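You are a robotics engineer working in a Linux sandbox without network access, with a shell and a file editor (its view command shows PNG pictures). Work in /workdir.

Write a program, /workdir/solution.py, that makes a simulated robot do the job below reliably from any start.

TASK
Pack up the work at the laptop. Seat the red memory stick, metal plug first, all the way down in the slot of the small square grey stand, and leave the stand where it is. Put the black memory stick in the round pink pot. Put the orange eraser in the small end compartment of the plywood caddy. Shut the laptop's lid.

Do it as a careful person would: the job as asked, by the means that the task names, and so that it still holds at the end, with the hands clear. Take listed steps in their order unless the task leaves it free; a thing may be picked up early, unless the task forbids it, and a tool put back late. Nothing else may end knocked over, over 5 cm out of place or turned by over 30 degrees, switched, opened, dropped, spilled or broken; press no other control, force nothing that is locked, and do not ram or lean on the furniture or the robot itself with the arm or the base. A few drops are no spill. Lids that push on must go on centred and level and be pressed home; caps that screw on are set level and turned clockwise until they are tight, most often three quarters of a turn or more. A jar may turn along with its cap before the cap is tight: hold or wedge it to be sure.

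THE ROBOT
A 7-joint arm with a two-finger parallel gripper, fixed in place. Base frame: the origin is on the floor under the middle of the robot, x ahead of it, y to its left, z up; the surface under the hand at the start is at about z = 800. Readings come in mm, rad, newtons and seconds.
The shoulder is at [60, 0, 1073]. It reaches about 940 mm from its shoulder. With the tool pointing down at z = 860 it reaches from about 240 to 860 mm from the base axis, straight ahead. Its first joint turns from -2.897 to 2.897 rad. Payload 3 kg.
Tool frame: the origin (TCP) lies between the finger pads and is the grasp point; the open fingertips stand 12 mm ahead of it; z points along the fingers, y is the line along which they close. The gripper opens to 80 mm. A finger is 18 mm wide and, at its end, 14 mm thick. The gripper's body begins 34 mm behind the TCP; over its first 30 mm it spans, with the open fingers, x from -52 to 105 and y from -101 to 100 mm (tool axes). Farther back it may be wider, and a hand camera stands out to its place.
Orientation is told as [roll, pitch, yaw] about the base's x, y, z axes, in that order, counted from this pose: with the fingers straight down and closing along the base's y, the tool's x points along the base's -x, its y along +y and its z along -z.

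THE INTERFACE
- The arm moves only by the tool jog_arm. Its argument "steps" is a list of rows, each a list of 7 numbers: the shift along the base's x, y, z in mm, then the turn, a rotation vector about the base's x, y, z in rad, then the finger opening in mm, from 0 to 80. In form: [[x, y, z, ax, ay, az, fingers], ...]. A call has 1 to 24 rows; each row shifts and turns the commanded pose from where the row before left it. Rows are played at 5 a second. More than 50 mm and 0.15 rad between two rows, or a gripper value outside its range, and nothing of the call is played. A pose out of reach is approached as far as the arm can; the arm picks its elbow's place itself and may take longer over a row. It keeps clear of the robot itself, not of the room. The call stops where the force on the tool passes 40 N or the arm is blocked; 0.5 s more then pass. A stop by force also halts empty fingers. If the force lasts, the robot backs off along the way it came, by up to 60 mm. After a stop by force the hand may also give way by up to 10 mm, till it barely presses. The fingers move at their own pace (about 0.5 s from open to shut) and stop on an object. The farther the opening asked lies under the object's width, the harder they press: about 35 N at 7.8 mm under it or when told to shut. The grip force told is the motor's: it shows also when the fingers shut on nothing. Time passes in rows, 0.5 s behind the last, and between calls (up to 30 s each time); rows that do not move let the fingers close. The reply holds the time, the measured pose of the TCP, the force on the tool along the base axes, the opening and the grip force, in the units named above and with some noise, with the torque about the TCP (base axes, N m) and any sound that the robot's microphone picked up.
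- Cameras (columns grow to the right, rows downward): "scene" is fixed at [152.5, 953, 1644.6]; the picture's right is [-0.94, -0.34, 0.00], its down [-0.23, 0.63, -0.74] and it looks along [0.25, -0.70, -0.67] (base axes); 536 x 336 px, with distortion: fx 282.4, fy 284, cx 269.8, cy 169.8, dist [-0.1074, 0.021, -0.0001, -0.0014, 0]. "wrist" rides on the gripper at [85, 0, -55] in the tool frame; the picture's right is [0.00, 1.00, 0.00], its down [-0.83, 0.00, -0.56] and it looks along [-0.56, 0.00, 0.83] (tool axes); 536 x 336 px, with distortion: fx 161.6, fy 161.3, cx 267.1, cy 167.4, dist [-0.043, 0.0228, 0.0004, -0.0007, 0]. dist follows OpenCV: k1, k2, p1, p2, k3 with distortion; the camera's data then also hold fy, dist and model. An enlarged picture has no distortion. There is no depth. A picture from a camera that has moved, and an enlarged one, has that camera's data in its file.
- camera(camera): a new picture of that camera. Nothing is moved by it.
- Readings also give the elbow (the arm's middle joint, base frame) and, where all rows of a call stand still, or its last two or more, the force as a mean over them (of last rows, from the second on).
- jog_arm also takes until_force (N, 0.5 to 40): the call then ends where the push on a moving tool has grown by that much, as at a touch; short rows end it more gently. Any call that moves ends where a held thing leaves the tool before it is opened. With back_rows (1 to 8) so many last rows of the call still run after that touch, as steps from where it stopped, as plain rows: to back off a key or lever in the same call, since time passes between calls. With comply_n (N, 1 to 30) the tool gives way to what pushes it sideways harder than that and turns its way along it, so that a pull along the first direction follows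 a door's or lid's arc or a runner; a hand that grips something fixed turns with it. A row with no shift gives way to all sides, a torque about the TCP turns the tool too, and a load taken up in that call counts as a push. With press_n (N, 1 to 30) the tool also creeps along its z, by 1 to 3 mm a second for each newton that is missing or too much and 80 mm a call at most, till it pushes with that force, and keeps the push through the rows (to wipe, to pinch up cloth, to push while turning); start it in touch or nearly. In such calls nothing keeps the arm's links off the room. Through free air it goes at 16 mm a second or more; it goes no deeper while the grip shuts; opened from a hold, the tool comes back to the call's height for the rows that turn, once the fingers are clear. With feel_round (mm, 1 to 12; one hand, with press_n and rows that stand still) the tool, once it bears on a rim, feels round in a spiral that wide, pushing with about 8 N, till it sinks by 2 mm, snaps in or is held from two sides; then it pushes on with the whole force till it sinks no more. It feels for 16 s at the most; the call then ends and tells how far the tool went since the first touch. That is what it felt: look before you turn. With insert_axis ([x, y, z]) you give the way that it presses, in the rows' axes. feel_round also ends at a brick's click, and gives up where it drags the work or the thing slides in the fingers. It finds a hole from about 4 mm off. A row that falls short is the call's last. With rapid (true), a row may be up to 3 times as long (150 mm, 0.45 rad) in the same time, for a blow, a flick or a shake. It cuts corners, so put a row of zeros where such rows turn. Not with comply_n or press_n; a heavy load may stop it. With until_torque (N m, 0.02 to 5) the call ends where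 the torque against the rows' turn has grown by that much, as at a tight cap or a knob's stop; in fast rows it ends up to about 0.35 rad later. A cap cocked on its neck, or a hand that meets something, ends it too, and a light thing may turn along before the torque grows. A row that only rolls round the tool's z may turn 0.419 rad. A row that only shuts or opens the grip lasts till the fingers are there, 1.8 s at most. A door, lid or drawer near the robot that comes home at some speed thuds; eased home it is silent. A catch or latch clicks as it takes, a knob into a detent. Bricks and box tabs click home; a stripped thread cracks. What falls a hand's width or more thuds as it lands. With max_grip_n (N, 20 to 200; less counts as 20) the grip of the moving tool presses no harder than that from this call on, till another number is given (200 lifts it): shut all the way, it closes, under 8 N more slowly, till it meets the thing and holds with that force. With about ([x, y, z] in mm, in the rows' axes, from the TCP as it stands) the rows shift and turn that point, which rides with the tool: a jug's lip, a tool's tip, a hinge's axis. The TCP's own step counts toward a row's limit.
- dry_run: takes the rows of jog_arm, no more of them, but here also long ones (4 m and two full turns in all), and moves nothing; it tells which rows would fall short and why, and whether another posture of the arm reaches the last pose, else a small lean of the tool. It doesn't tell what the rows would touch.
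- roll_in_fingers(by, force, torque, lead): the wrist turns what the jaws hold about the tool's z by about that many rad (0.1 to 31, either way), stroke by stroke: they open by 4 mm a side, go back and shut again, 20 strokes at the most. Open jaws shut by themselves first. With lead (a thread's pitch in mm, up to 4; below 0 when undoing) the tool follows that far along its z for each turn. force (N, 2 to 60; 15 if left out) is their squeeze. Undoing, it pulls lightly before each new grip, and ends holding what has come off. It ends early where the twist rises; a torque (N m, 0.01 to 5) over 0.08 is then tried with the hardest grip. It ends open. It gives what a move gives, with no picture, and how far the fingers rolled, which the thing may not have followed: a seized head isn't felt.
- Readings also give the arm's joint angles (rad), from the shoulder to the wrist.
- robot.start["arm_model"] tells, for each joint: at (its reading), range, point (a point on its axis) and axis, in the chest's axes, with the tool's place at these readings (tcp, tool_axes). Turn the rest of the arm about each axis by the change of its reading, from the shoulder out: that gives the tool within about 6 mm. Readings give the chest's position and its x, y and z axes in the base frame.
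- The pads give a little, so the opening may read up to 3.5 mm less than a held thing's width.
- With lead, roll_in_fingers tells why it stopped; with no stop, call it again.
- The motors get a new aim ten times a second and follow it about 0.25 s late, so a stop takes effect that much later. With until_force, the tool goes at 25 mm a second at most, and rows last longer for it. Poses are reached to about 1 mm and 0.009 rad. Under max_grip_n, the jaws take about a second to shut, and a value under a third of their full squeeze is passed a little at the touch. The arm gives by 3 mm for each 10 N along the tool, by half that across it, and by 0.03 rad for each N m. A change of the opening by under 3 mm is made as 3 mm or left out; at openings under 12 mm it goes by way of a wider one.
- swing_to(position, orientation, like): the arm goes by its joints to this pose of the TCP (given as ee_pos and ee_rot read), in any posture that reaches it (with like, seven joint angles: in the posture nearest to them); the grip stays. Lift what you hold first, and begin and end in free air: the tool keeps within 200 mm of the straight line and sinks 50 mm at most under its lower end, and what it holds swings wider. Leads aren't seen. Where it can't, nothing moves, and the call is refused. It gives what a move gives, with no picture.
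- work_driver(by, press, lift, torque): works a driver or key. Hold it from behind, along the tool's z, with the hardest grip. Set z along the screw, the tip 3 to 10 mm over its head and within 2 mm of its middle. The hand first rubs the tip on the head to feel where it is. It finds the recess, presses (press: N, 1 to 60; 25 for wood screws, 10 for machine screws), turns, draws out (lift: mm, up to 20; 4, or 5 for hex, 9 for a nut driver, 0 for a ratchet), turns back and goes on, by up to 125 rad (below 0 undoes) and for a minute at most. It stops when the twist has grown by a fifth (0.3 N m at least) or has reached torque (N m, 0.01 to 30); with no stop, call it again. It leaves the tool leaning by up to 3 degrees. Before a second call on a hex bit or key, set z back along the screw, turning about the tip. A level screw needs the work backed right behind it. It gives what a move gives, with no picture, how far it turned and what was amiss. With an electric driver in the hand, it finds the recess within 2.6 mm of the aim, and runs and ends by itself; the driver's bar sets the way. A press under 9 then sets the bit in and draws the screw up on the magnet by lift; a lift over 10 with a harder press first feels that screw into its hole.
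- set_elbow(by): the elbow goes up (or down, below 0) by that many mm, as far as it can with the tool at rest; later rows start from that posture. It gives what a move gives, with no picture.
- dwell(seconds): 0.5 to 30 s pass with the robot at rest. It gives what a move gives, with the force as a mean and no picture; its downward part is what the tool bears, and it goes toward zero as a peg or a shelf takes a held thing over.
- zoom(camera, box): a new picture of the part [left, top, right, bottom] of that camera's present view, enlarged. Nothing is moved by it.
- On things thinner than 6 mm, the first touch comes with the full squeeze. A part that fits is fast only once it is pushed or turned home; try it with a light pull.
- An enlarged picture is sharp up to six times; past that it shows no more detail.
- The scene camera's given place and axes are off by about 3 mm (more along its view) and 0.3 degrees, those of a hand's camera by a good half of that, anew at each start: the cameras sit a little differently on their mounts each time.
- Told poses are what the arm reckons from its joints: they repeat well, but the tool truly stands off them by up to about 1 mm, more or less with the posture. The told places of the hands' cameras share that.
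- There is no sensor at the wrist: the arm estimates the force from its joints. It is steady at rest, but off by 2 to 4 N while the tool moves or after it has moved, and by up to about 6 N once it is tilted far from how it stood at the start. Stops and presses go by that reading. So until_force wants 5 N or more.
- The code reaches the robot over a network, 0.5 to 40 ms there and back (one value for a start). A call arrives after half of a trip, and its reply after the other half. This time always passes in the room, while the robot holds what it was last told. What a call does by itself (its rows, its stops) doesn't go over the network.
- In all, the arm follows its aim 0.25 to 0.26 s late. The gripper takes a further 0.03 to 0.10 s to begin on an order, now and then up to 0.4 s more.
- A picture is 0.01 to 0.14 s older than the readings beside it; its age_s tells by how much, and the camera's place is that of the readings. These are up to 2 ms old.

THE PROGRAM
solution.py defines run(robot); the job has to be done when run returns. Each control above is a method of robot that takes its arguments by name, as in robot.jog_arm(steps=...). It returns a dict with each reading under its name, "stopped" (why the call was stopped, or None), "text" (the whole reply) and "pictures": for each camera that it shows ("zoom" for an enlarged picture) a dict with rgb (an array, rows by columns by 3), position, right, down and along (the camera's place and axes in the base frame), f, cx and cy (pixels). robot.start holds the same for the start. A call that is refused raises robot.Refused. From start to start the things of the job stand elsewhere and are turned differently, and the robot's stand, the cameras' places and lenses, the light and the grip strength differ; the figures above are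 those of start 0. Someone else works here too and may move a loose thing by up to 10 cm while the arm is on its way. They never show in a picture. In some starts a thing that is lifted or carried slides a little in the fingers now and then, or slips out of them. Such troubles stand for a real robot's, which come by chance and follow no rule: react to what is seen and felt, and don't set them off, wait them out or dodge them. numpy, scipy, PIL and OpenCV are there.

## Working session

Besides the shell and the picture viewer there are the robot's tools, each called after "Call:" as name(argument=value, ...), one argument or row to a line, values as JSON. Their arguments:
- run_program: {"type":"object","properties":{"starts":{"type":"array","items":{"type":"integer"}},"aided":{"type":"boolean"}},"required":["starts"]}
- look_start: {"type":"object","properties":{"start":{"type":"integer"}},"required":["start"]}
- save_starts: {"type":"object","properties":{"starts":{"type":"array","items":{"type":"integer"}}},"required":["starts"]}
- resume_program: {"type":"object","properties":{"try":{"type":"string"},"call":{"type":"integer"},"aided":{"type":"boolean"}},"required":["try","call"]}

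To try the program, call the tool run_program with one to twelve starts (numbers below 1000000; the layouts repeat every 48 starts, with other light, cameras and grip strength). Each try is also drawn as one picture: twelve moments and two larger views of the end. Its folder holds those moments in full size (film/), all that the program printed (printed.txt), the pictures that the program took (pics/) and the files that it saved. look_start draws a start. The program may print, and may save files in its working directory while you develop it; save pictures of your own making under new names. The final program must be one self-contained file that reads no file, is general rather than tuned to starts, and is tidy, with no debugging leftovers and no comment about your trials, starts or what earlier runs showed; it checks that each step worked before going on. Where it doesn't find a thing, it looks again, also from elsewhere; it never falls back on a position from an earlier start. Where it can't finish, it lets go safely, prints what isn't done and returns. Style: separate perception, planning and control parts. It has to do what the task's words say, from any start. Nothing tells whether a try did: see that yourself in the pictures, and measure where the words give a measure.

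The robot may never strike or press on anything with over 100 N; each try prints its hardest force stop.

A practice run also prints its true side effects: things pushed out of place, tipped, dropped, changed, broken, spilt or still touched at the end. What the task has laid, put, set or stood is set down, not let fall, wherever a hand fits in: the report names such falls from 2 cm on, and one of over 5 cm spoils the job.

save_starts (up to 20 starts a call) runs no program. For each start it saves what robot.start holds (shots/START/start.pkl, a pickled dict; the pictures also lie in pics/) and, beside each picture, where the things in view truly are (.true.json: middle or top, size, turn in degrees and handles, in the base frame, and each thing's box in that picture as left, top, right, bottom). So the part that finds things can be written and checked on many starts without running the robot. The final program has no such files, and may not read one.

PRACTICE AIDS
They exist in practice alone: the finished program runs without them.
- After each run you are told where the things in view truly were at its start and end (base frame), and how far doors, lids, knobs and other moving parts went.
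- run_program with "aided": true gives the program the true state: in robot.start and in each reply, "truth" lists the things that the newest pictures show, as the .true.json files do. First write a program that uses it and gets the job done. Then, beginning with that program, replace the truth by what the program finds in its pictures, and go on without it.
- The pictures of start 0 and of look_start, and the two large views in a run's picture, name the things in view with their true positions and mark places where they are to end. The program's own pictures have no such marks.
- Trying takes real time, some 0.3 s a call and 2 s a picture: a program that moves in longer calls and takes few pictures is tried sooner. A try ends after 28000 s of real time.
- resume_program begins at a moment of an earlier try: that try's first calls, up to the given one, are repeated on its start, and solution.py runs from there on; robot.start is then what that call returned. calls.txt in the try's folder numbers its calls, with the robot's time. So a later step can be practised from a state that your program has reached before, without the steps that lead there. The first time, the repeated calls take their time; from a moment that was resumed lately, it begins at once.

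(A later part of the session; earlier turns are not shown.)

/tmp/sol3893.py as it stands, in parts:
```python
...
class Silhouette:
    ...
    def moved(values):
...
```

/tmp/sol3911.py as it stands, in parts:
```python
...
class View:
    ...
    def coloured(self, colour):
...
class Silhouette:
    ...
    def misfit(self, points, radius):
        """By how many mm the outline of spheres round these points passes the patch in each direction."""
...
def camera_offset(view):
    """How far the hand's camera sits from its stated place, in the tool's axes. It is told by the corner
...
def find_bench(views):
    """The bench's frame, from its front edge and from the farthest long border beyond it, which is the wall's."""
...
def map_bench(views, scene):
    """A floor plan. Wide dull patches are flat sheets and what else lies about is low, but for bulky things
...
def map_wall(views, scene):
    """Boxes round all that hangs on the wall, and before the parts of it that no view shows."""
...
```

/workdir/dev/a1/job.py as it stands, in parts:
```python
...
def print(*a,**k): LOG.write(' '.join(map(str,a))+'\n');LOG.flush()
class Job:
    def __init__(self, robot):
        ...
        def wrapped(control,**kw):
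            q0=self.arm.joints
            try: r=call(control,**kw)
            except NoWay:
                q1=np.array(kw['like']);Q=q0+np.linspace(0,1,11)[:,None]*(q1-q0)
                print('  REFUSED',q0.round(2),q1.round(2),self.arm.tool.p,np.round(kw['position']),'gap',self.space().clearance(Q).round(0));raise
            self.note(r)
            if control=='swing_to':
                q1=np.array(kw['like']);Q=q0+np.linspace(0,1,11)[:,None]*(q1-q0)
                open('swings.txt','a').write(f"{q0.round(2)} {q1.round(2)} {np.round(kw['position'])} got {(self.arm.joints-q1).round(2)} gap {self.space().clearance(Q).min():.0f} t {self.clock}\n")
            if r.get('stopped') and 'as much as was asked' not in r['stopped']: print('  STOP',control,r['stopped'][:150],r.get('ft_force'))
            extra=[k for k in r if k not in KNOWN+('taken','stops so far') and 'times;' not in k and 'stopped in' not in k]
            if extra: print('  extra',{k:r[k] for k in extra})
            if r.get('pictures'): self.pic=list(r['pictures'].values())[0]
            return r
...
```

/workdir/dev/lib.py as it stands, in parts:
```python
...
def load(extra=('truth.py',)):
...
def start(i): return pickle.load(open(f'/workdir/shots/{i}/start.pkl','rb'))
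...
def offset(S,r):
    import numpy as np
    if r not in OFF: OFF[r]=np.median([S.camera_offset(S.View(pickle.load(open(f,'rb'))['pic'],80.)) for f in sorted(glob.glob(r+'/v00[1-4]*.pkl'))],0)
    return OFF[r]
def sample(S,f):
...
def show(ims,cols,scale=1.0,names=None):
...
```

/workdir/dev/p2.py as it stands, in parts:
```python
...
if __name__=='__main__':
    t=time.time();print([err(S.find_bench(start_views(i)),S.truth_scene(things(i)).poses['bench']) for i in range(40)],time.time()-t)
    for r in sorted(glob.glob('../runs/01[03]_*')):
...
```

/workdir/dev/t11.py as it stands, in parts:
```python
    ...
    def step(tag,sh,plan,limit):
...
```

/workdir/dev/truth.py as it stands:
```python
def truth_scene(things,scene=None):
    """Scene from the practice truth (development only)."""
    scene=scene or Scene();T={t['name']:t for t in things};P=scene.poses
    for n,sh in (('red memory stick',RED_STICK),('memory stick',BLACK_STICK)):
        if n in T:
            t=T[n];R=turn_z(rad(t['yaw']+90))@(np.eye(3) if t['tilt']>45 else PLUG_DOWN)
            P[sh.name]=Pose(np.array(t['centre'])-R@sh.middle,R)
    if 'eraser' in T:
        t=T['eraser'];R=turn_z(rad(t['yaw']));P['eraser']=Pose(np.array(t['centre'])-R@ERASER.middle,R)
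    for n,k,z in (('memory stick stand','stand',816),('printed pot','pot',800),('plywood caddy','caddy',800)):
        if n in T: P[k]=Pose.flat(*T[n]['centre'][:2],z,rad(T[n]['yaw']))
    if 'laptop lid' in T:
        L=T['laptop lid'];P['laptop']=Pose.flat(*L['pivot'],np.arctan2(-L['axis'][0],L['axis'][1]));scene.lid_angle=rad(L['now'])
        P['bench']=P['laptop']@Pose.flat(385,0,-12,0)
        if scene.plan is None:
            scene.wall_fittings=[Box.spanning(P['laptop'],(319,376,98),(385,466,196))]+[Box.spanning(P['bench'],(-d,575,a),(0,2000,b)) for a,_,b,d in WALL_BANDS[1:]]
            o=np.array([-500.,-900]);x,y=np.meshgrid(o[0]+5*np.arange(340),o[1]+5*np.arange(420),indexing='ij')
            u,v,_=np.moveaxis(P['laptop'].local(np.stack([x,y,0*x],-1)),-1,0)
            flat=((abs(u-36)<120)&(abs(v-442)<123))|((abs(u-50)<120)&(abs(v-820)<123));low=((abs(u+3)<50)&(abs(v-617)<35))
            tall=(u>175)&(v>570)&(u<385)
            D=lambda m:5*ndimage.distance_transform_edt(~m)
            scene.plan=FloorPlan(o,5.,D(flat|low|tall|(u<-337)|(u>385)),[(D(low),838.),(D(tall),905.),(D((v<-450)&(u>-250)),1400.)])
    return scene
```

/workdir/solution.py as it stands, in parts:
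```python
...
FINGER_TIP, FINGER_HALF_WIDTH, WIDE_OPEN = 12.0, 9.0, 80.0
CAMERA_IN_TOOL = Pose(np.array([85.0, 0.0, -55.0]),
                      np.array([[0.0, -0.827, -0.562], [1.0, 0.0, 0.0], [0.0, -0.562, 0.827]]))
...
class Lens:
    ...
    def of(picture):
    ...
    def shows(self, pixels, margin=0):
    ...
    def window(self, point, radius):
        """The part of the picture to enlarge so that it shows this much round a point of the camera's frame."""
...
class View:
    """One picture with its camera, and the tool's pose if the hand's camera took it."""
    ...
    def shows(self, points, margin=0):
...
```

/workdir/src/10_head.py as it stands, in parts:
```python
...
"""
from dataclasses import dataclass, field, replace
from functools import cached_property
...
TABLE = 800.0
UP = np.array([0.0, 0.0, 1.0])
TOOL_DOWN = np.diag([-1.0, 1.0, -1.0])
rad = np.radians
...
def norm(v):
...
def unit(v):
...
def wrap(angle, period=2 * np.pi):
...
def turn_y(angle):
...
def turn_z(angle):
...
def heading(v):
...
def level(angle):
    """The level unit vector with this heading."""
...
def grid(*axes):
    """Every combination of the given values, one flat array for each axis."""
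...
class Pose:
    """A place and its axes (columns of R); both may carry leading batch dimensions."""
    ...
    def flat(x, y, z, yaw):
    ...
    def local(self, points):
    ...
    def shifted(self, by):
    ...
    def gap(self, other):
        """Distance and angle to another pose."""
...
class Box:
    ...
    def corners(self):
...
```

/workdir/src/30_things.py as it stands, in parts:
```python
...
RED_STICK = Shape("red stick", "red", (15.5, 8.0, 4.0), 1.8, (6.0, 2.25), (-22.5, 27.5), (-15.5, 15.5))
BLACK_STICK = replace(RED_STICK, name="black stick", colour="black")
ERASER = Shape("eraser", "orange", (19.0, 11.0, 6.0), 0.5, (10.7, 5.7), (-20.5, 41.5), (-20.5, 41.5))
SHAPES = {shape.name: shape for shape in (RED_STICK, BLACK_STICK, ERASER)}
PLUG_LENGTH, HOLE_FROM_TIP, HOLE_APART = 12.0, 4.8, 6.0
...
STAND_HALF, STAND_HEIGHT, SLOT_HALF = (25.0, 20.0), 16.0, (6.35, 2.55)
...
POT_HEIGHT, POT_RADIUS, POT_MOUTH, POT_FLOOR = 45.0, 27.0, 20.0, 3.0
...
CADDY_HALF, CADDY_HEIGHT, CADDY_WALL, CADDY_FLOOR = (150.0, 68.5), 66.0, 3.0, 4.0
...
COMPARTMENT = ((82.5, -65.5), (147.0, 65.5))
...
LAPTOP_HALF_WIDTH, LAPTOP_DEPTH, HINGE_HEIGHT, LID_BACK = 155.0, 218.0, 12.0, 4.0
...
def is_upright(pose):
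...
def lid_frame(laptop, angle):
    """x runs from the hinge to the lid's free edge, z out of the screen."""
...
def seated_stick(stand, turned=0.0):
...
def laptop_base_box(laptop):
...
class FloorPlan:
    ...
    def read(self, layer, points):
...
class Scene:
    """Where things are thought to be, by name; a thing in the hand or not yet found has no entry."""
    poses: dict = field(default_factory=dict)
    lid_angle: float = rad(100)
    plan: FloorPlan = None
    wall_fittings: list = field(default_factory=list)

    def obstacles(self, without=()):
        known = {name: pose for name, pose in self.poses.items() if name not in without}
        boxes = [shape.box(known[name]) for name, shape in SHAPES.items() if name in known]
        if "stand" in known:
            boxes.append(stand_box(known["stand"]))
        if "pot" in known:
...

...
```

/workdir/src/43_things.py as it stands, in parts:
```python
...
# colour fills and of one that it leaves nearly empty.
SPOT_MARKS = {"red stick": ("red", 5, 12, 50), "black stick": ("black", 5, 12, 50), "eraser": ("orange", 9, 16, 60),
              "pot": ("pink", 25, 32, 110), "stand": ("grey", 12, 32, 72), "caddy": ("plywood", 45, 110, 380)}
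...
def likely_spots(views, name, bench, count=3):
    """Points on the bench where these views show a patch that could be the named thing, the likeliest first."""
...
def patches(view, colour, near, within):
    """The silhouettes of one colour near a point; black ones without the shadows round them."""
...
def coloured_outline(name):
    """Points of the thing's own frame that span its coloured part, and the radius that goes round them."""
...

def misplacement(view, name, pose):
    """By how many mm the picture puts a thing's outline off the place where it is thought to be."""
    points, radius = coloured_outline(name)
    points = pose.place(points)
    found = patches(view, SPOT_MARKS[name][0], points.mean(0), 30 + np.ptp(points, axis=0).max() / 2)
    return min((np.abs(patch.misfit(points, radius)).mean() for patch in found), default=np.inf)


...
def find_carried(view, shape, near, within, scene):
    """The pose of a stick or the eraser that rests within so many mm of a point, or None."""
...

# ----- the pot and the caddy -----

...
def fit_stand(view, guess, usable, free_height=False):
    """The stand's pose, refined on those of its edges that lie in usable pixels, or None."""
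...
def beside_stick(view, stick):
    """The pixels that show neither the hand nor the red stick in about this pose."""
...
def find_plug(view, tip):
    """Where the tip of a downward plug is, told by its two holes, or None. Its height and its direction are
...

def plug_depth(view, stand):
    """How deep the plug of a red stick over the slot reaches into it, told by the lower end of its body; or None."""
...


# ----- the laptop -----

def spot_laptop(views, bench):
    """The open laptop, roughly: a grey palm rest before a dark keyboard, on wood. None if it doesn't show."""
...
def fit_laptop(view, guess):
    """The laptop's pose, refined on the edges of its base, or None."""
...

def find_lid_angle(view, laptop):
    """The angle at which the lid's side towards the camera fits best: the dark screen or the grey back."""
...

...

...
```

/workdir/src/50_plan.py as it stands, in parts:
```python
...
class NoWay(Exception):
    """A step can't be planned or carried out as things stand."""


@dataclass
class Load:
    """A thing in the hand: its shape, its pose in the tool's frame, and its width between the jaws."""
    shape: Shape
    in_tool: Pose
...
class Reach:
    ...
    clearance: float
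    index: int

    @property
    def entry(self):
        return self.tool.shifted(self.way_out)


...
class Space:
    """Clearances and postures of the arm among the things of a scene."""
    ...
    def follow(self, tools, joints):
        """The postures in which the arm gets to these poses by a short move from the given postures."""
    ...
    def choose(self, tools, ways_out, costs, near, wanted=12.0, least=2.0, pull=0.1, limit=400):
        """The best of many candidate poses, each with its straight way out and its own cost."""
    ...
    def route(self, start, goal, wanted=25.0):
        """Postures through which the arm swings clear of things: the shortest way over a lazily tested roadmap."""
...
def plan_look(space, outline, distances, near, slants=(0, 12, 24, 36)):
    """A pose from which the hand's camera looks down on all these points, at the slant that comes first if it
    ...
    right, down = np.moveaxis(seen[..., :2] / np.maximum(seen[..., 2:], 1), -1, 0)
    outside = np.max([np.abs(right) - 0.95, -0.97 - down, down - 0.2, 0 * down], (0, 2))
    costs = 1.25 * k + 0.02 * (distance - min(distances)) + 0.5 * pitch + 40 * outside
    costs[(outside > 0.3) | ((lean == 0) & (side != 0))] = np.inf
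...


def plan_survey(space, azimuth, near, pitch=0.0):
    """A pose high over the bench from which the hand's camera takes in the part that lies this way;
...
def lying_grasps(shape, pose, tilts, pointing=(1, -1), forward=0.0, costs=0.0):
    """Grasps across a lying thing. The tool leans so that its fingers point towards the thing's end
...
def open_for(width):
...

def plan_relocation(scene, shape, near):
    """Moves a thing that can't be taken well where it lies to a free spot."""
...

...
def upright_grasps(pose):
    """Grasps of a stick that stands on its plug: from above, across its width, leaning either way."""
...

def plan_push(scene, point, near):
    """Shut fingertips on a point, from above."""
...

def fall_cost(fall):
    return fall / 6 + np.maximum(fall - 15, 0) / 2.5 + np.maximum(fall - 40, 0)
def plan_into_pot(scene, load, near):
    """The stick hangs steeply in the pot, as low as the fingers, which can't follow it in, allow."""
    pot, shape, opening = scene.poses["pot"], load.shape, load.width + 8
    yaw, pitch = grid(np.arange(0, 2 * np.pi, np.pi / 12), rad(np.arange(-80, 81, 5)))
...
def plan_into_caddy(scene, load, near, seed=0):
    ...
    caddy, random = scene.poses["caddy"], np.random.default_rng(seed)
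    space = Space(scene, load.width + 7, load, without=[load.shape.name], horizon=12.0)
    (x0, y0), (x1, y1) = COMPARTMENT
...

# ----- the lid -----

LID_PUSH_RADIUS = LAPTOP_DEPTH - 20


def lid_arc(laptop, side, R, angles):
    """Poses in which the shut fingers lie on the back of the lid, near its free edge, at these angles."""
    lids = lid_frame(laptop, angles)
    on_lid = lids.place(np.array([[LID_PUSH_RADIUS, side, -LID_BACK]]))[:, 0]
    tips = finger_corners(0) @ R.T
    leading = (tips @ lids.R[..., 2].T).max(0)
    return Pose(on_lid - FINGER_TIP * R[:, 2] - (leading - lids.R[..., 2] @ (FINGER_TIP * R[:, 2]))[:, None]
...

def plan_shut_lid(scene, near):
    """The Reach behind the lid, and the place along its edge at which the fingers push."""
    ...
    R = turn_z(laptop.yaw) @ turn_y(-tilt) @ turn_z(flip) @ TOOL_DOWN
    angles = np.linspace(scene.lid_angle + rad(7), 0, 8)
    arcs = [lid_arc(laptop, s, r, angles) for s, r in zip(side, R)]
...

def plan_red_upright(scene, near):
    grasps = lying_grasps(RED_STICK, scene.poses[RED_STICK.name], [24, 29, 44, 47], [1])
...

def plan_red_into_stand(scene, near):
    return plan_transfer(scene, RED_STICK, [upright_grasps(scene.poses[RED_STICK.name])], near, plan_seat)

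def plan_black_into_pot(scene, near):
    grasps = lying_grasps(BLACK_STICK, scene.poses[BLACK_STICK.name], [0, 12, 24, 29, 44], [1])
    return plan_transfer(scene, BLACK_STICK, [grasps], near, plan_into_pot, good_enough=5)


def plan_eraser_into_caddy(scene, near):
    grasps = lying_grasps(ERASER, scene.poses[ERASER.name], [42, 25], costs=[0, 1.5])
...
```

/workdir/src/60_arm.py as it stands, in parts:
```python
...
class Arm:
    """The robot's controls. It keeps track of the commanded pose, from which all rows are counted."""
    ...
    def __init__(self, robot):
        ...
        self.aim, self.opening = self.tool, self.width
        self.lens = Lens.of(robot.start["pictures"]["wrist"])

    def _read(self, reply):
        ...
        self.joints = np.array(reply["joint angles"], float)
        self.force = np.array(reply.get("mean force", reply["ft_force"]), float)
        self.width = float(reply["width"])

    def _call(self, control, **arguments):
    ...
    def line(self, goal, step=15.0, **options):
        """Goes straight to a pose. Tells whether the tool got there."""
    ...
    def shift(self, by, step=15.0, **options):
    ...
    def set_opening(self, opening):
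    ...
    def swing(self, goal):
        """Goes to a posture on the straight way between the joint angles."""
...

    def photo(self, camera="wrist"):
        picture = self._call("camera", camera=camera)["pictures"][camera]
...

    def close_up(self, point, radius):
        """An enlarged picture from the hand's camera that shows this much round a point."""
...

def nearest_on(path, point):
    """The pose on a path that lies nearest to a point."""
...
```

```bash
cd /workdir && export OMP_NUM_THREADS=1 OPENBLAS_NUM_THREADS=1 && python3 - <<'E'
p='/workdir/src/43_things.py';s=open(p).read()
a=s.index('def plug_depth');b=s.index('# ----- the laptop')
s=s[:a]+'''def sight_plug(view, stand, in_tool):
    """For a held stick whose plug rests on the stand: the stand's pose and that of the plug's tip, or None."""
    stick = view.tool @ in_tool
    stick = stick.shifted((stand.p - stick.place([RED_STICK.ends[1], 0, 0])) * UP)
    stand = fit_stand(view, stand, beside_stick(view, stick), free_height=True)
    if stand is None:
        return None
    tip = Pose.flat(*stick.place([RED_STICK.ends[1], 0, 0])[:2], stand.p[2], heading(stick.R[:, 1]))
    seen = find_plug(view, tip)
    return stand, tip if seen is None else Pose(seen, tip.R)


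def plug_depth(view, stand):
    """How deep the plug of a red stick that stands over the slot reaches into it, told by the lower end of
    its body; None if none stands there. The camera has to face the stick's broad side."""
    stand = fit_stand(view, stand, beside_stick(view, seated_stick(stand).shifted(5 * UP)), free_height=True)
    if stand is None:
        return None
    heights = np.arange(-2, 45, 0.1)
    x, z = np.meshgrid(np.linspace(-5, 5, 11), heights)
    face = stand.place(np.stack([x, 0 * x + 3.3 * np.sign(stand.local(view.camera.p)[1]), z], -1))
    red, hidden = (view.sample(mask, face).mean(1) > 0.6 for mask in (view.coloured("red"), ~view.unblocked))
    foot = heights[red.argmax()]
    upper_end = (heights > foot + 25) & (heights < foot + 29)
    return PLUG_LENGTH - foot if red.any() and (red | hidden)[upper_end].any() else None


'''+s[b:]
s=s.replace('''def misplacement(view, name, pose):
    """By how many mm the picture puts a thing's outline off the place where it is thought to be."""
    points, radius = coloured_outline(name)
    points = pose.place(points)
    found = patches(view, SPOT_MARKS[name][0], points.mean(0), 30 + np.ptp(points, axis=0).max() / 2)
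    return min((np.abs(patch.misfit(points, radius)).mean() for patch in found), default=np.inf)
''','''def is_still_at(view, name, pose):
    """Whether the picture shows a loose thing where it is thought to be."""
    if name == "stand":
        seen = fit_stand(view, pose, view.unblocked & ~view.coloured("red"))
        return seen is not None and pose.gap(seen)[0] < 4 and pose.gap(seen)[1] < rad(4)
    points, radius = coloured_outline(name)
    points, slack = pose.place(points), {"pot": 2.2, "caddy": 7.0}.get(name, 3.0)
    found = patches(view, SPOT_MARKS[name][0], points.mean(0), 30 + np.ptp(points, axis=0).max() / 2)
    return any(np.abs(patch.misfit(points, radius)).mean() < slack for patch in found)


def find_loose(view, name, near, within, scene):
    """The pose of a loose thing that lies within so many mm of a point, or None."""
    if name in SHAPES:
        return find_carried(view, SHAPES[name], near, within, scene)
    return {"pot": find_pot, "caddy": find_caddy, "stand": find_stand}[name](view, near, within)
''')
open(p,'w').write(s)

p='/workdir/src/50_plan.py';s=open(p).read()
s=s.replace('''    outside = np.max([np.abs(right) - 0.95, -0.97 - down, down - 0.2, 0 * down], (0, 2))
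''','''    in_hand = CAMERA_IN_TOOL.local(space.carried[:, :3])
    lowest = np.min(in_hand[:, 1] / in_hand[:, 2], initial=0.2)
    outside = np.max([np.abs(right) - 0.95, -0.97 - down, down - lowest, 0 * down], (0, 2))
''')
a=s.index('def plan_push');b=s.index('# ----- the pot and the caddy')
s=s[:a]+'''def plan_push(scene, near):
    """The shut fingertips on top of the seated stick, with the camera facing its broad side."""
    stand = scene.poses["stand"]
    flip, tilt = grid([0, np.pi], rad([0, 15, -15, 30]))
    R = turn_z(stand.yaw + np.pi / 2 + flip) @ turn_y(-tilt) @ TOOL_DOWN
    top = seated_stick(stand).place([RED_STICK.ends[0], 0, 0])
    space = Space(scene, 0, without=[RED_STICK.name, "stand"])
    return space.choose(Pose(top - FINGER_TIP * R[..., 2], R), 32 * UP, 10 * np.abs(tilt), near, wanted=20, pull=0.3)


'''+s[b:]
s=s.replace('''LID_PUSH_RADIUS = LAPTOP_DEPTH - 20


def lid_arc(laptop, side, R, angles):
    """Poses in which the shut fingers lie on the back of the lid, near its free edge, at these angles."""
    lids = lid_frame(laptop, angles)
    on_lid = lids.place(np.array([[LID_PUSH_RADIUS, side, -LID_BACK]]))[:, 0]
''','''def lid_arc(laptop, side, R, angles):
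    """Poses in which the shut fingers lie on the back of the lid, near its free edge, at these angles. They
    slide towards the hinge as they push, so that their friction holds the laptop down on the bench."""
    lids, from_edge = lid_frame(laptop, angles), np.interp(angles, rad([0, 55, 100]), [48, 35, 10])
    on_lid = lids.place([[LAPTOP_DEPTH, side, -LID_BACK]])[:, 0] - from_edge[:, None] * lids.R[..., 0]
''')
s=s.replace('''    angles = np.linspace(scene.lid_angle + rad(7), 0, 8)''','''    angles = np.linspace(scene.lid_angle + LID_RUN_UP, 0, 8)''').replace('# ----- the lid -----\n\n','# ----- the lid -----\n\nLID_RUN_UP = rad(9)\n\n\n')
s=s.replace('''    grasps = lying_grasps(BLACK_STICK, scene.poses[BLACK_STICK.name], [0, 12, 24, 29, 44], [1])
''','''    pose = scene.poses[BLACK_STICK.name]
    grasps = upright_grasps(pose) if is_upright(pose) else lying_grasps(BLACK_STICK, pose, [0, 12, 24, 29, 44], [1])
''')
s=s.replace('''    index: int

    @property
    def entry''','''    index: int

    @property
    def entry''')
open(p,'w').write(s)

p='/workdir/src/60_arm.py';s=open(p).read()
s=s.replace('''        self.lens = Lens.of(robot.start["pictures"]["wrist"])
''','''        self.lens, self.camera_offset = Lens.of(self.picture("wrist")), np.zeros(3)
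''')
s=s.replace('''        self.force = np.array(reply.get("mean force", reply["ft_force"]), float)
        self.width = float(reply["width"])
''','''        self.width, self.heard = float(reply["width"]), str(reply.get("heard", ""))
''')
a=s.index('    def photo(');b=s.index('def nearest_on')
s=s[:a]+'''    def picture(self, camera):
        return self._call("camera", camera=camera)["pictures"][camera]

    def photo(self):
        return View(self.picture("wrist"), self.width, self.camera_offset)

    def close_up(self, point, radius):
        """An enlarged picture from the hand's camera that shows this much round a point."""
        box = self.lens.window((self.tool @ CAMERA_IN_TOOL).local(point), radius)
        picture = self._call("zoom", camera="wrist", box=box.tolist())["pictures"]["zoom"]
        return View(picture, self.width, self.camera_offset)


'''+s[b:]
open(p,'w').write(s)
E
cat > src/61_hand.py <<'E'


class Hand:
    """Takes the tool through the scene, picks things up and lets go of them, and knows what it holds."""

    def __init__(self, arm, scene):
        self.arm, self.scene, self.load = arm, scene, None

    def space(self):
        return Space(self.scene, self.arm.width, self.load)

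    def check_hold(self):
        """Notes the loss of a thing that has slipped out."""
        if self.load and self.arm.width < self.load.width - 5:
            name, self.load = self.load.shape.name, None
            self.scene.leads[name] = [self.arm.tool.p]
            raise NoWay(f"the {name} slipped out of the fingers")

    def travel(self, reach):
        """Goes to where the straight way into a pose begins."""
        try:
            for joints in self.space().route(self.arm.joints, reach.joints):
                self.arm.swing(joints)
        finally:
            self.check_hold()

    def move_in(self, reach, slack, short_by=0.0):
        """Goes feelingly down the straight way into a pose. A touch within the slack of its end counts as arrival,
        and is told by False."""
        goal = reach.tool.shifted(short_by * UP)
        arrived = self.arm.line(goal, step=6, until_force=8)
        self.check_hold()
        if not arrived and norm(self.arm.tool.p - goal.p) > slack:
            self.move_out(reach)
            raise NoWay("the hand met something on its way in")
        return arrived

    def move_out(self, reach):
        """Leaves by the way in, wherever along it the tool has got."""
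        way = unit(reach.way_out)
        rest = (reach.entry.p - self.arm.aim.p) @ way
        if not self.arm.shift(rest * way, step=8, until_force=12):
            self.arm.line(reach.entry, step=4)
        self.check_hold()

    def take(self, reach, load):
        """From the beginning of the way in: grips a thing and lifts it."""
        if not self.move_in(reach, slack=3.5):
            self.arm.shift(1.2 * UP)
        self.arm.set_opening(0)
        if not -3.5 < self.arm.width - load.width < 2:
            self.arm.set_opening(open_for(load.width))
            self.move_out(reach)
            raise NoWay(f"the jaws didn't close on the {load.shape.name}")
        self.load = load
        del self.scene.poses[load.shape.name]
        self.arm.line(reach.entry)
        self.check_hold()

    def let_go(self, reach, opening):
        """Opens the jaws and leaves. Tells the pose in which the thing was let go."""
        pose, self.load = self.arm.tool @ self.load.in_tool, None
        self.arm.set_opening(opening)
        self.move_out(reach)
        return pose

    def set_down(self, reach):
        """Lowers the load until the bench bears it, and lets go."""
        name = self.load.shape.name
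        self.travel(reach)
        if self.move_in(reach, slack=8, short_by=6):
            self.arm.shift(-16 * UP, step=1, until_force=5)
        self.check_hold()
        self.scene.put(name, self.let_go(reach, open_for(self.load.width)))

    def get_empty(self):
        """Sets down whatever is held on a free spot of the bench."""
        self.check_hold()
        if self.load:
            held_by_its_end = abs(self.load.in_tool.R[2, 0]) > 0.75 and self.load.shape is not ERASER
            plan = plan_stand_up if held_by_its_end else plan_lay_down
            self.set_down(plan(self.scene, self.load, self.arm.joints))

    def give_up_load(self):
        """The last resort: lowers the load where the hand is, until something bears it, and lets go."""
        above = self.arm.aim
        self.arm.shift((TABLE - above.p[2]) * UP, step=5, until_force=5)
        self.arm.set_opening(min(self.arm.width + 10, WIDE_OPEN))
        self.arm.line(above, until_force=12)
        self.load = None
E
cat > src/62_scout.py <<'E'


class Scout:
    """Moves the hand's camera about to find things, and keeps the scene up to date."""
    # For each loose thing the height of its middle, the radius to take in, the camera's distances and its slants.
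    LOOKS = {"caddy": (50, 160, [320, 370], (14, 26, 0, 38)), "pot": (25, 50, [200, 240], (0, 12, 24, 36))}
    SMALL_LOOK = (8, 45, [200, 240], (0, 12, 24, 36))
    SWEEP = ((0, 55), (-32, 0), (5, 0), (42, 0))      # azimuth from the bench's direction, and pitch, in degrees

    def __init__(self, hand):
        self.hand, self.arm, self.scene = hand, hand.arm, hand.scene
        self.doubted, self.trusted = set(), set()

    # ----- the room -----

    def sweep(self, direction):
        """Pictures of the wall and the bench, with their openings: an empty hand takes each with its fingers open
        and shut, so that they hide nothing."""
        pictures = []
        for azimuth, pitch in rad(self.SWEEP):
            self.hand.travel(plan_survey(self.hand.space(), direction + azimuth, self.arm.joints, pitch))
            openings = [WIDE_OPEN, 0] if self.arm.opening > WIDE_OPEN / 2 else [0, WIDE_OPEN]
            for opening in [self.arm.opening] if self.hand.load else openings:
                self.arm.set_opening(opening)
                pictures.append((self.arm.picture("wrist"), self.arm.width))
        return pictures

    def survey(self):
        """Finds the bench, the laptop and every loose thing that shows, and maps what else is in the way."""
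        bench = find_bench([View(self.arm.picture("scene")), self.arm.photo()])
        first = bench.yaw if bench else 0.0
        direction, laptop = first, None
        for next_try in rad([50, -50, 0]):
            pictures = self.sweep(direction)
            offsets = [camera_offset(View(*picture)) for picture in pictures if picture[1] > WIDE_OPEN / 2]
            self.arm.camera_offset = np.median(offsets, 0)
            views = [View(*picture, self.arm.camera_offset) for picture in pictures]
            bench = find_bench(views)
            laptop = spot_laptop(views, bench) if bench else None
            if laptop and abs(wrap(bench.yaw - direction)) < rad(15):
                break
            direction = bench.yaw if laptop else first + next_try
        if laptop is None:
            raise NoWay("the bench with the laptop was not found")
        self.scene.poses.update(bench=bench, laptop=laptop)
        self._map(views)
        self.scene.leads = {name: likely_spots(views, name, bench) for name in SPOT_MARKS}
        for name in ("laptop", "caddy", "pot", "stand", "eraser", "black stick", "red stick"):
            with suppress(NoWay):
                self.inspect_laptop() if name == "laptop" else self.inspect(name, far_and_wide=False)
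        self._map(views)

    def _map(self, views):
        self.scene.wall_fittings = []
        self.scene.plan, self.scene.wall_fittings = map_bench(views, self.scene), map_wall(views, self.scene)

    # ----- loose things -----

    def look_at(self, point, radius, distances, slants):
        ring = point + radius * level(np.arange(8) * np.pi / 4)
        self.hand.travel(plan_look(self.hand.space(), ring, distances, self.arm.joints, slants))
        return self.arm.close_up(point, radius + 22)

    def _whereabouts(self, name, far_and_wide):
        """Points at which to look for a thing: where it is expected, then what ever wider searches turn up."""
        bench = self.scene.poses["bench"]
        yield from self.scene.leads.get(name, [])
        yield from likely_spots([self.arm.photo()], name, bench, 2)
        if far_and_wide:
            for aside in rad([0, 18]):
                views = [View(*picture, self.arm.camera_offset) for picture in self.sweep(bench.yaw + aside)]
                yield from likely_spots(views, name, bench, 4)
            yield from likely_spots([View(self.arm.picture("scene"))], name, bench, 2)

    def inspect(self, name, far_and_wide=True):
        """Finds a loose thing exactly, from close by."""
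        height, radius, distances, slants = self.LOOKS.get(name, self.SMALL_LOOK)
        before, tried = self.scene.poses.get(name), []
        for point in self._whereabouts(name, far_and_wide):
            point = np.r_[point[:2], TABLE + height]
            again = sum(norm(point - other) < 20 for other in tried)
            tried.append(point)
            if again >= len(slants):
                continue
            try:
                view = self.look_at(point, radius, distances, np.roll(slants, -2 * again - again // 2))
            except NoWay:
                continue
            pose = find_loose(view, name, point, 0.8 * radius, self.scene)
            if pose:
                unmoved = before and norm(before.p - pose.p) < 3
                self.trusted = self.trusted | {name} if unmoved and name in self.doubted else self.trusted - {name}
                self.doubted.discard(name)
                self.scene.put(name, pose)
                return pose
        raise NoWay(f"the {name} was not found")

    def confirms(self, name):
        """A last look from where the hand is: does the thing still lie where it was found? One that was doubted
        before, and then found unmoved, is trusted this once."""
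        pose, (height, radius, *_) = self.scene.poses[name], self.LOOKS.get(name, self.SMALL_LOOK)
        view = self.arm.close_up(np.r_[pose.p[:2], max(pose.p[2], TABLE + height)], radius + 5)
        if is_still_at(view, name, pose) or name in self.trusted:
            self.trusted.discard(name)
            return True
        self.doubted.add(name)
        return False

    def sees_inside(self, container, point, radius, shows_thing):
        """Looks down into a container, from several sides if need be, for the thing that was put into it."""
        for slants in ((0, 12), (14, 0), (24, 12)):
            pose = self.scene.poses[container]
            if shows_thing(self.look_at(pose.place(point), radius, [200, 240], slants), pose):
                return True
            self.inspect(container)
        return False

    # ----- the laptop -----

    def inspect_laptop(self):
        """Measures the laptop's pose and its lid's angle."""
        for slants in ((24, 36, 12, 48), (48, 36), (12, 0)):
            laptop = self.scene.poses["laptop"]
            lid_edge = lid_frame(laptop, self.scene.lid_angle).place([[LAPTOP_DEPTH, y * LAPTOP_HALF_WIDTH, 0] for y in (1, -1)])
            outline = np.vstack([laptop_base_box(laptop).corners()[1::2], lid_edge])
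            self.hand.travel(plan_look(self.hand.space(), outline, [400, 460, 520], self.arm.joints, slants))
            view = self.arm.photo()
            pose = fit_laptop(view, spot_laptop([view], self.scene.poses["bench"]) or laptop)
            if pose:
                self.scene.poses["laptop"], self.scene.lid_angle = pose, find_lid_angle(view, pose)
                return
        raise NoWay("the laptop was not found")
E
cat > src/63_seat.py <<'E'


class Seater:
    """Puts the red stick's plug into the slot. The arm doesn't place as finely as the slot asks, so the plug is
    lowered gently onto it, and after each miss the aim is corrected by what the camera shows."""
    TRIES, HOVER, ENTERED, HOME = 45, 3.0, 1.3, 10.3

    def __init__(self, hand):
        self.hand, self.arm, self.scene = hand, hand.arm, hand.scene
        self.random = np.random.default_rng(0)

    def insert(self, reach):
        """From above the stand, with the stick in the hand; it ends with the hand empty, above the stand again."""
        try:
            for _ in range(3):
                top = self._feel_top(reach)
                if self._find_slot(top) and self._push_in(top):
                    self.hand.let_go(reach, open_for(self.hand.load.width))
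                    self.scene.put(RED_STICK.name, seated_stick(self.scene.poses["stand"]))
                    return
            raise NoWay("the plug doesn't go into the slot")
        except NoWay:
            self.hand.move_out(reach)
            raise

    def _feel_top(self, reach):
        """Rests the plug on the stand just beyond the slot, as the camera sees it. Tells the tool's height there."""
        stand = self.scene.poses["stand"]
        beyond = -9 * stand.R[:, 1] * np.sign(stand.R[:, 1] @ reach.tool.R[:, 0])
        above = reach.tool.shifted(beyond + (PLUG_LENGTH + 9) * UP)
        self.arm.shift(max(above.p[2] - self.arm.aim.p[2], 0) * UP)
        free = self.arm.line(above, step=8, until_force=8) and self.arm.shift(-18 * UP, step=1, until_force=6)
        self.hand.check_hold()
        if free:
            raise NoWay("the stand is not under the plug")
        return self.arm.tool.p[2]

    def _find_slot(self, top):
        """From a touch on the stand, tries until the plug sinks into the slot. Tells whether it did."""
        stand, aim = self.scene.poses["stand"], self.arm.aim
        tried = aim
        for count in range(self.TRIES // 3):
            sight = sight_plug(self.arm.close_up(stand.p, 36), stand, self.hand.load.in_tool)
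            if sight is None:
                raise NoWay("the stand is not where it was")
            stand, tip = sight
            self.scene.put("stand", Pose.flat(*stand.p[:2], TABLE + STAND_HEIGHT, stand.yaw))
            gain = max(1 / max(count, 1), 0.35)
            place = aim.p + gain * (tried.p + stand.p - tip.p - aim.p)
            aim = Pose(np.r_[place[:2], top + self.HOVER], turn_z(gain * wrap(stand.yaw - tip.yaw, np.pi)) @ aim.R)
            tried = aim.shifted(self.random.normal(0, min(0.04 * count, 0.4), 3) * [1, 1, 0])
            self.arm.shift((tried.p[2] - self.arm.aim.p[2]) * UP)
            self.arm.line(tried, step=4)
            self.arm.shift(-(self.HOVER + 5) * UP, step=1, until_force=6)
            self.hand.check_hold()
            if top - self.arm.tool.p[2] > self.ENTERED:
                return True
        return False

    def _push_in(self, top):
        """Pushes harder and harder until the plug snaps home. Tells whether the slot now holds the stick."""
        for force in (15, 24, 32):
            self.arm.shift((top - PLUG_LENGTH - 4 - self.arm.aim.p[2]) * UP, step=1, until_force=force)
            if "snap" in self.arm.heard or top - self.arm.tool.p[2] > self.HOME:
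                break
        self.hand.check_hold()
        snapped, depth = "snap" in self.arm.heard, self._depth_seen()
        return snapped or (depth is not None and depth > 2.5)

    def _depth_seen(self):
        stand = self.scene.poses["stand"]
        return plug_depth(self.arm.close_up(stand.p + 10 * UP, 42), stand)

    def press_home(self, in_view):
        """Checks that the stick that stands in the slot is all the way down, and presses on it until it is."""
        for presses in range(3):
            if in_view:
                depth = self._depth_seen()
                if depth is None:
                    raise NoWay("the red stick doesn't stand in the slot")
                if depth > self.HOME - 0.5 * presses:
                    return
            reach = plan_push(self.scene, self.arm.joints)
            self.arm.set_opening(0)
            self.hand.travel(reach)
            in_view = True
            if (self._depth_seen() or 0) > 1.5:
                self.arm.line(reach.tool.shifted(-6 * UP), step=1.5, until_force=28 + 8 * min(presses, 1))
                self.hand.move_out(reach)
        raise NoWay("the red stick doesn't go all the way down")
E
cat > src/70_job.py <<'E'


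# ======================================================================================
# The job
# ======================================================================================

class Job:
    """Each step looks at how things stand and does what is next; it tells True once it has seen its result."""
    ROUNDS = 10

    def __init__(self, robot):
        self.arm, self.scene = Arm(robot), Scene()
        self.hand = Hand(self.arm, self.scene)
        self.scout, self.seater = Scout(self.hand), Seater(self.hand)
        self.relocated = set()

    def run(self):
        """Tells what is not done, and why."""
        steps = {"the red stick is not seated in its stand": self.seat_red_stick,
                 "the black stick is not in the pot": self.put_black_stick,
                 "the eraser is not in the caddy's end compartment": self.put_eraser,
                 "the laptop's lid is not shut": self.shut_lid}
        try:
            self.scout.survey()
        except NoWay as reason:
            return [f"{what}: {reason}" for what in steps]
        reasons = {what: self.persist(step) for what, step in steps.items()}
        return [f"{what}: {reason}" for what, reason in reasons.items() if reason]

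    def persist(self, step):
        """Repeats a step until it is done. Tells why it isn't, or None."""
        reasons = ["its result was not seen"]
        for _ in range(self.ROUNDS):
            try:
                if step():
                    return None
            except NoWay as reason:
                reasons.append(str(reason))
                self.free_hand()
                if reasons.count(reasons[-1]) >= (2 if isinstance(reason, NotFound) else 5):
                    break
        return reasons[-1]

    def free_hand(self):
        for _ in range(3):
            with suppress(NoWay):
                return self.hand.get_empty()
        if self.hand.load:
            with suppress(NoWay):
                self.hand.give_up_load()

    # ----- carrying -----

    def pick(self, transfer):
        name = transfer.load.shape.name
        self.arm.set_opening(open_for(transfer.load.width))
        self.hand.travel(transfer.pick)
        if not self.scout.confirms(name):
            raise NoWay(f"the {name} has been moved")
        self.hand.take(transfer.pick, transfer.load)

    def pick_for(self, shape, plan, fair_cost):
        """Picks a thing up for a transfer, and tells the place planned. If it lies badly for that, it is only
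        moved to a better spot, and None is told."""
        transfer = relocation = None
        with suppress(NoWay):
            transfer = plan(self.scene, self.arm.joints)
        if transfer is None or (transfer.cost > fair_cost and shape.name not in self.relocated):
            with suppress(NoWay):
                relocation = plan_relocation(self.scene, shape, self.arm.joints)
        if transfer is None and relocation is None:
            raise NoWay(f"the hand can't get at the {shape.name}")
        self.pick(relocation or transfer)
        if relocation:
            self.hand.set_down(relocation.place)
            self.relocated.add(shape.name)
            return None
        return transfer.place

    def bring_to(self, name, place, plan_place):
        """Carries the load to above a thing, following that thing if it has been moved. Tells the place."""
        for _ in range(4):
            self.hand.travel(place)
            if self.scout.confirms(name):
                return place
            self.scout.inspect(name)
            place = plan_place(self.scene, self.hand.load, self.arm.joints)
        raise NoWay(f"the {name} doesn't stay in its place")

    def put_into(self, container, shape, plan, plan_place, fair_cost, extra_opening):
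        """Tells whether the thing was let go in the container."""
        self.scout.inspect(container)
        self.scout.inspect(shape.name)
        place = self.pick_for(shape, plan, fair_cost)
        if place is None:
            return False
        place = self.bring_to(container, place, plan_place)
        self.hand.move_in(place, slack=10)
        self.scene.leads[shape.name] = [self.hand.let_go(place, self.hand.load.width + extra_opening).p]
        return True

    # ----- the steps -----

    def seat_red_stick(self):
        stick, stand = self.scout.inspect(RED_STICK.name), self.scene.poses.get("stand")
        if not is_upright(stick):
            place = self.pick_for(RED_STICK, plan_red_upright, 22)
            if place:
                self.hand.set_down(place)
            return False
        in_slot = stand is not None and norm((stick.p - stand.p)[:2]) < 8
        if not in_slot:
            self.scout.inspect("stand")
            transfer = plan_red_into_stand(self.scene, self.arm.joints)
            self.pick(transfer)
            self.seater.insert(self.bring_to("stand", transfer.place, plan_seat))
        self.seater.press_home(in_view=not in_slot)
        return True

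    def put_black_stick(self):
        return (self.put_into("pot", BLACK_STICK, plan_black_into_pot, plan_into_pot, 22, POT_RELEASE)
                and self.scout.sees_inside("pot", POT_HEIGHT * UP, 45, stick_in_pot))

    def put_eraser(self):
        mouth = np.r_[np.mean(COMPARTMENT, 0), CADDY_HEIGHT]
        return (self.put_into("caddy", ERASER, plan_eraser_into_caddy, plan_into_caddy, 20, CADDY_RELEASE)
                and self.scout.sees_inside("caddy", mouth, 65, eraser_in_caddy))

    def shut_lid(self):
        self.scout.inspect_laptop()
        reach, side = plan_shut_lid(self.scene, self.arm.joints)
        self.arm.set_opening(0)
        self.hand.travel(reach)
        self.hand.move_in(reach, slack=3)
        angles = np.r_[np.arange(self.scene.lid_angle + LID_RUN_UP, rad(5), -rad(2)), rad(4), 0]
        arc = lid_arc(self.scene.poses["laptop"], side, reach.tool.R, angles)
        swept = self.arm.follow(arc[:-1])
        if swept:
            self.arm.line(arc[-1].shifted(-10 * UP), step=1.5, until_force=14)
            self.scene.lid_angle = 0.0
        pressed_down = swept and self.arm.tool.p[2] - arc[-1].p[2] < 3.5
        self.arm.shift(60 * UP)
        self.scout.inspect_laptop()
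        return pressed_down and self.scene.lid_angle < rad(8)


def run(robot):
    undone = Job(robot).run()
    print("Not done: " + "; ".join(undone) if undone else "The job is done.")
E
python3 - <<'E'
p='/workdir/src/10_head.py';s=open(p).read()
s=s.replace("from dataclasses import","from contextlib import suppress\nfrom dataclasses import");open(p,'w').write(s)
p='/workdir/src/30_things.py';s=open(p).read()
s=s.replace('''    poses: dict = field(default_factory=dict)
''','''    poses: dict = field(default_factory=dict)
    leads: dict = field(default_factory=dict)      # for each loose thing the points at which to look for it first
''').replace('''    def obstacles(self, without=()):''','''    def put(self, name, pose):
        self.poses[name], self.leads[name] = pose, [pose.p]

    def obstacles(self, without=()):''');open(p,'w').write(s)
p='/workdir/src/50_plan.py';s=open(p).read()
s=s.replace('''as things stand."""

''','''as things stand."""


class NotFound(NoWay):
    """A thing doesn't show anywhere."""

''',1)
s=s.replace("def fall_cost","POT_RELEASE, CADDY_RELEASE = 8.0, 7.0      # how much the jaws open to let go\n\n\ndef fall_cost").replace("load.width + 8","load.width + POT_RELEASE").replace("load.width + 7","load.width + CADDY_RELEASE")
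open(p,'w').write(s)
p='/workdir/src/62_scout.py';s=open(p).read()
s=s.replace('raise NoWay("the bench with','raise NotFound("the bench with').replace('raise NoWay(f"the {name} was not found")','raise NotFound(f"the {name} was not found")').replace('raise NoWay("the laptop was not','raise NotFound("the laptop was not')
open(p,'w').write(s)
E
cat > dev/dbg.py <<'E'

# ---- development only: logging round the real program ----
import pickle,time,traceback,sys
LOG=open('log.txt','w');D=type('D',(),dict(T={},clock=0,n=0,calls=0,job=None,pic=None))
def say(*a): LOG.write(f'[{D.clock:.0f}|{D.calls}] '+' '.join(str(np.round(x,2).tolist()) if isinstance(x,(np.ndarray,float)) else str(x) for x in a)+'\n');LOG.flush()
TN={'red stick':'red memory stick','black stick':'memory stick','stand':'memory stick stand','pot':'printed pot','caddy':'plywood caddy'}
def note(r):
    D.clock=r.get('clock',D.clock);t=r.get('truth')
    for x in (t['things'] if isinstance(t,dict) else t or []):
        o=D.T.get(x['name'])
        if o and norm(np.array(o['centre'])-x['centre'])>6 and x['name'] not in D.busy and 'lid' not in x['name'] and 'lead' not in x['name'] and 'pliers' not in x['name']: say('MOVED',x['name'],o['centre'],x['centre'])
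        D.T[x['name']]=x
D.busy=set()
def patch(cls,name):
    def deco(f):
        old=getattr(cls,name) if cls else globals()[name]
        def new(*a,**k): return f(old,*a,**k)
        setattr(cls,name,new) if cls else globals().__setitem__(name,new)
    return deco
@patch(Arm,'_call')
def _(old,self,control,**kw):
    r=old(self,control,**kw);D.calls+=1
    if D.job and D.job.hand.load: D.busy.add(TN.get(D.job.hand.load.shape.name,'eraser'))
    note(r)
    if r.get('stopped') and 'as much as was asked' not in r['stopped']: say('STOP',control,r['stopped'][:110],r.get('ft_force'))
    if r.get('heard'): say('heard',r['heard'])
    if control in('camera','zoom'):
        f=sys._getframe(2);names=[]
        while f and len(names)<9: names.append(f);f=f.f_back
        fr=[f for f in names if f.f_code.co_name not in('picture','photo','close_up','look_at','new','_','<listcomp>')][0]
        tag=fr.f_code.co_name.strip('_')+'_'+str(fr.f_locals.get('name',fr.f_locals.get('container',''))).split(' ')[0];D.n+=1;l=D.job and D.job.hand.load
        D.pic=f'v{D.n:03d}_{tag}'
        d=dict(pic=list(r['pictures'].values())[0],width=self.width if kw['camera']=='wrist' else None,load=l and (l.shape.name,l.in_tool.p,l.in_tool.R,l.width),
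               poses=D.job and {n:(p.p,p.R) for n,p in D.job.scene.poses.items()})
        d['offset']=getattr(self,'camera_offset',np.zeros(3))*(kw['camera']=='wrist')
        if D.T: d['truth']=dict(D.T)
        pickle.dump(d,open(D.pic+'.pkl','wb'))
    return r
def err(name,pose):
    if not D.T or pose is None: return '' if pose is None else f'at {pose.p.round().tolist()} {np.degrees(pose.yaw):.0f}'
    t=truth_scene(list(D.T.values())).poses.get(name)
    if t is None: return 'no truth'
    k=1 if name in SHAPES else 0
    a=np.degrees(wrap(heading(pose.R[:,k])-heading(t.R[:,k]),np.pi if name=='stand' or is_upright(t) and k else 2*np.pi))
    return f'err {(pose.p-t.p).round(1).tolist()} {0 if name=="pot" else a:.1f}'
@patch(None,'find_loose')
def _(old,view,name,*a):
    p=old(view,name,*a);say(D.pic,'NONE' if p is None else err(name,p));return p
@patch(None,'is_still_at')
def _(old,view,name,*a):
    p=old(view,name,*a);p or say(D.pic,'DOUBT');return p
@patch(None,'find_bench')
def _(old,v):
    p=old(v);say('bench',p and (round(np.degrees(p.yaw),1),round(norm(p.p[:2]))));return p
@patch(None,'find_lid_angle')
def _(old,v,l):
    a=old(v,l);say(D.pic,err('laptop',l),'lid',np.degrees(a));return a
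@patch(None,'sight_plug')
def _(old,v,*a):
    r=old(v,*a);arm=D.job.arm
    say(D.pic,r and r[0].local(r[1].p)[:2]*np.sign(r[0].local(v.camera.p)[1]),r and np.degrees(wrap(r[1].yaw-r[0].yaw,np.pi)),'z',arm.tool.p[2],'lag',r and (r[0].R.T@(arm.tool.p-arm.aim.p))[:2]*np.sign(r[0].local(v.camera.p)[1]));return r
@patch(Seater,'_push_in')
def _(old,self,top):
    st=self.scene.poses['stand'];arm=self.arm
    say('entered',top-arm.tool.p[2],'lag',(st.R.T@(arm.tool.p-arm.aim.p))[:2]*np.sign(st.R[:,1]@arm.tool.R[:,0]));r=old(self,top);say('pushed',top-self.arm.tool.p[2],r);return r
@patch(None,'plug_depth')
def _(old,*a):
    r=old(*a);say(D.pic,r);return r
for n in ('plan_red_upright','plan_red_into_stand','plan_black_into_pot','plan_eraser_into_caddy','plan_relocation'):
    @patch(None,n)
    def _(old,*a,n=n):
        try: t=old(*a)
        except NoWay as e: say(n,'NOWAY',e);raise
        th=t.place.tool@t.load.in_tool
        say(n,'cost %.0f+%.0f gaps %.0f %.0f mid z %.0f'%(t.pick.cost,t.place.cost,t.pick.clearance,t.place.clearance,th.place(t.load.shape.middle)[2]-800));return t
@patch(Hand,'move_in')
def _(old,self,reach,*a,**k):
    r=old(self,reach,*a,**k);r or say('touch at',self.arm.tool.p-reach.tool.p);return r
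@patch(Hand,'let_go')
def _(old,self,reach,*a):
    say('let go',self.load.shape.name,self.arm.tool.p-reach.tool.p);return old(self,reach,*a)
@patch(Scout,'inspect')
def _(old,self,name,*a,**k):
    try: return old(self,name,*a,**k)
    finally: D.busy.discard(TN.get(name,name))
for n in ('seat_red_stick','put_black_stick','put_eraser','shut_lid'):
    @patch(Job,n)
    def _(old,self,n=n):
        try: r=old(self)
        except NoWay as e: say(n,'NOWAY',e);raise
        r and say(n,'DONE');return r
def run(robot):
    note(robot.start);D.job=Job(robot);t=time.process_time()
    try: undone=MAIN(D.job)
    except Exception: say(traceback.format_exc());raise
    say('END',undone,'cpu',time.process_time()-t);print(undone or 'done')
MAIN=Job.run
E
python3 dev/mk.py truth.py dbg.py && python3 -c "import ast;ast.parse(open('solution.py').read())" && python3 -m pyflakes solution.py 2>&1 | head; cd dev; python3 - <<'E'
from lib import *; S=load(); import numpy as np
for r in sorted(glob.glob('../runs/013_*')):
    o=[]
    for f in sorted(glob.glob(r+'/v*touch.pkl')[:3]+glob.glob(r+'/v*push.pkl')+glob.glob(r+'/v*seated.pkl')):
        V=sample(S,f);d=S.plug_depth(V,V.sc.poses['stand']);o.append((841-int(V.d['truth']['red memory stick']['centre'][2]),d and float(round(d,1))))
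    print(o,[S.is_still_at(V,'stand',V.sc.poses['stand']) for V in [sample(S,f) for f in glob.glob(r+'/v*near_stand.pkl')]])
E
```

```text
python3.13: No module named pyflakes
[(0, 0.6), (0, -0.0), (0, -0.7), (6, 6.5), (11, 11.1), (11, 11.2), (11, 11.4), (11, 11.1)] [np.True_]
[(2, 2.7), (6, 6.0), (11, None), (11, 11.2), (11, 10.6), (11, None)] [np.True_]
[(0, -0.6), (0, -0.1), (0, -0.9), (0, 0.3), (0, 0.4), (0, 0.4), (0, 0.6), (36, None)] [np.True_]
[(3, 3.5), (6, 6.1), (11, 11.2), (11, 11.3), (11, 11.1), (11, 11.4)] [np.True_]
```

```bash
cd /workdir/dev && export OMP_NUM_THREADS=1 OPENBLAS_NUM_THREADS=1 && python3 - <<'E'
from lib import *; S=load(); import numpy as np
ims=[]
for f in ('v022_push','v025_seated'):
    V=sample(S,f'../runs/013_start3/{f}.pkl');ims.append(V.rgb);m=V.rgb.copy();m[V.coloured('red')]=(0,255,0);ims.append(m)
show(ims,4,.7)
E
```

```text
(no output)
```

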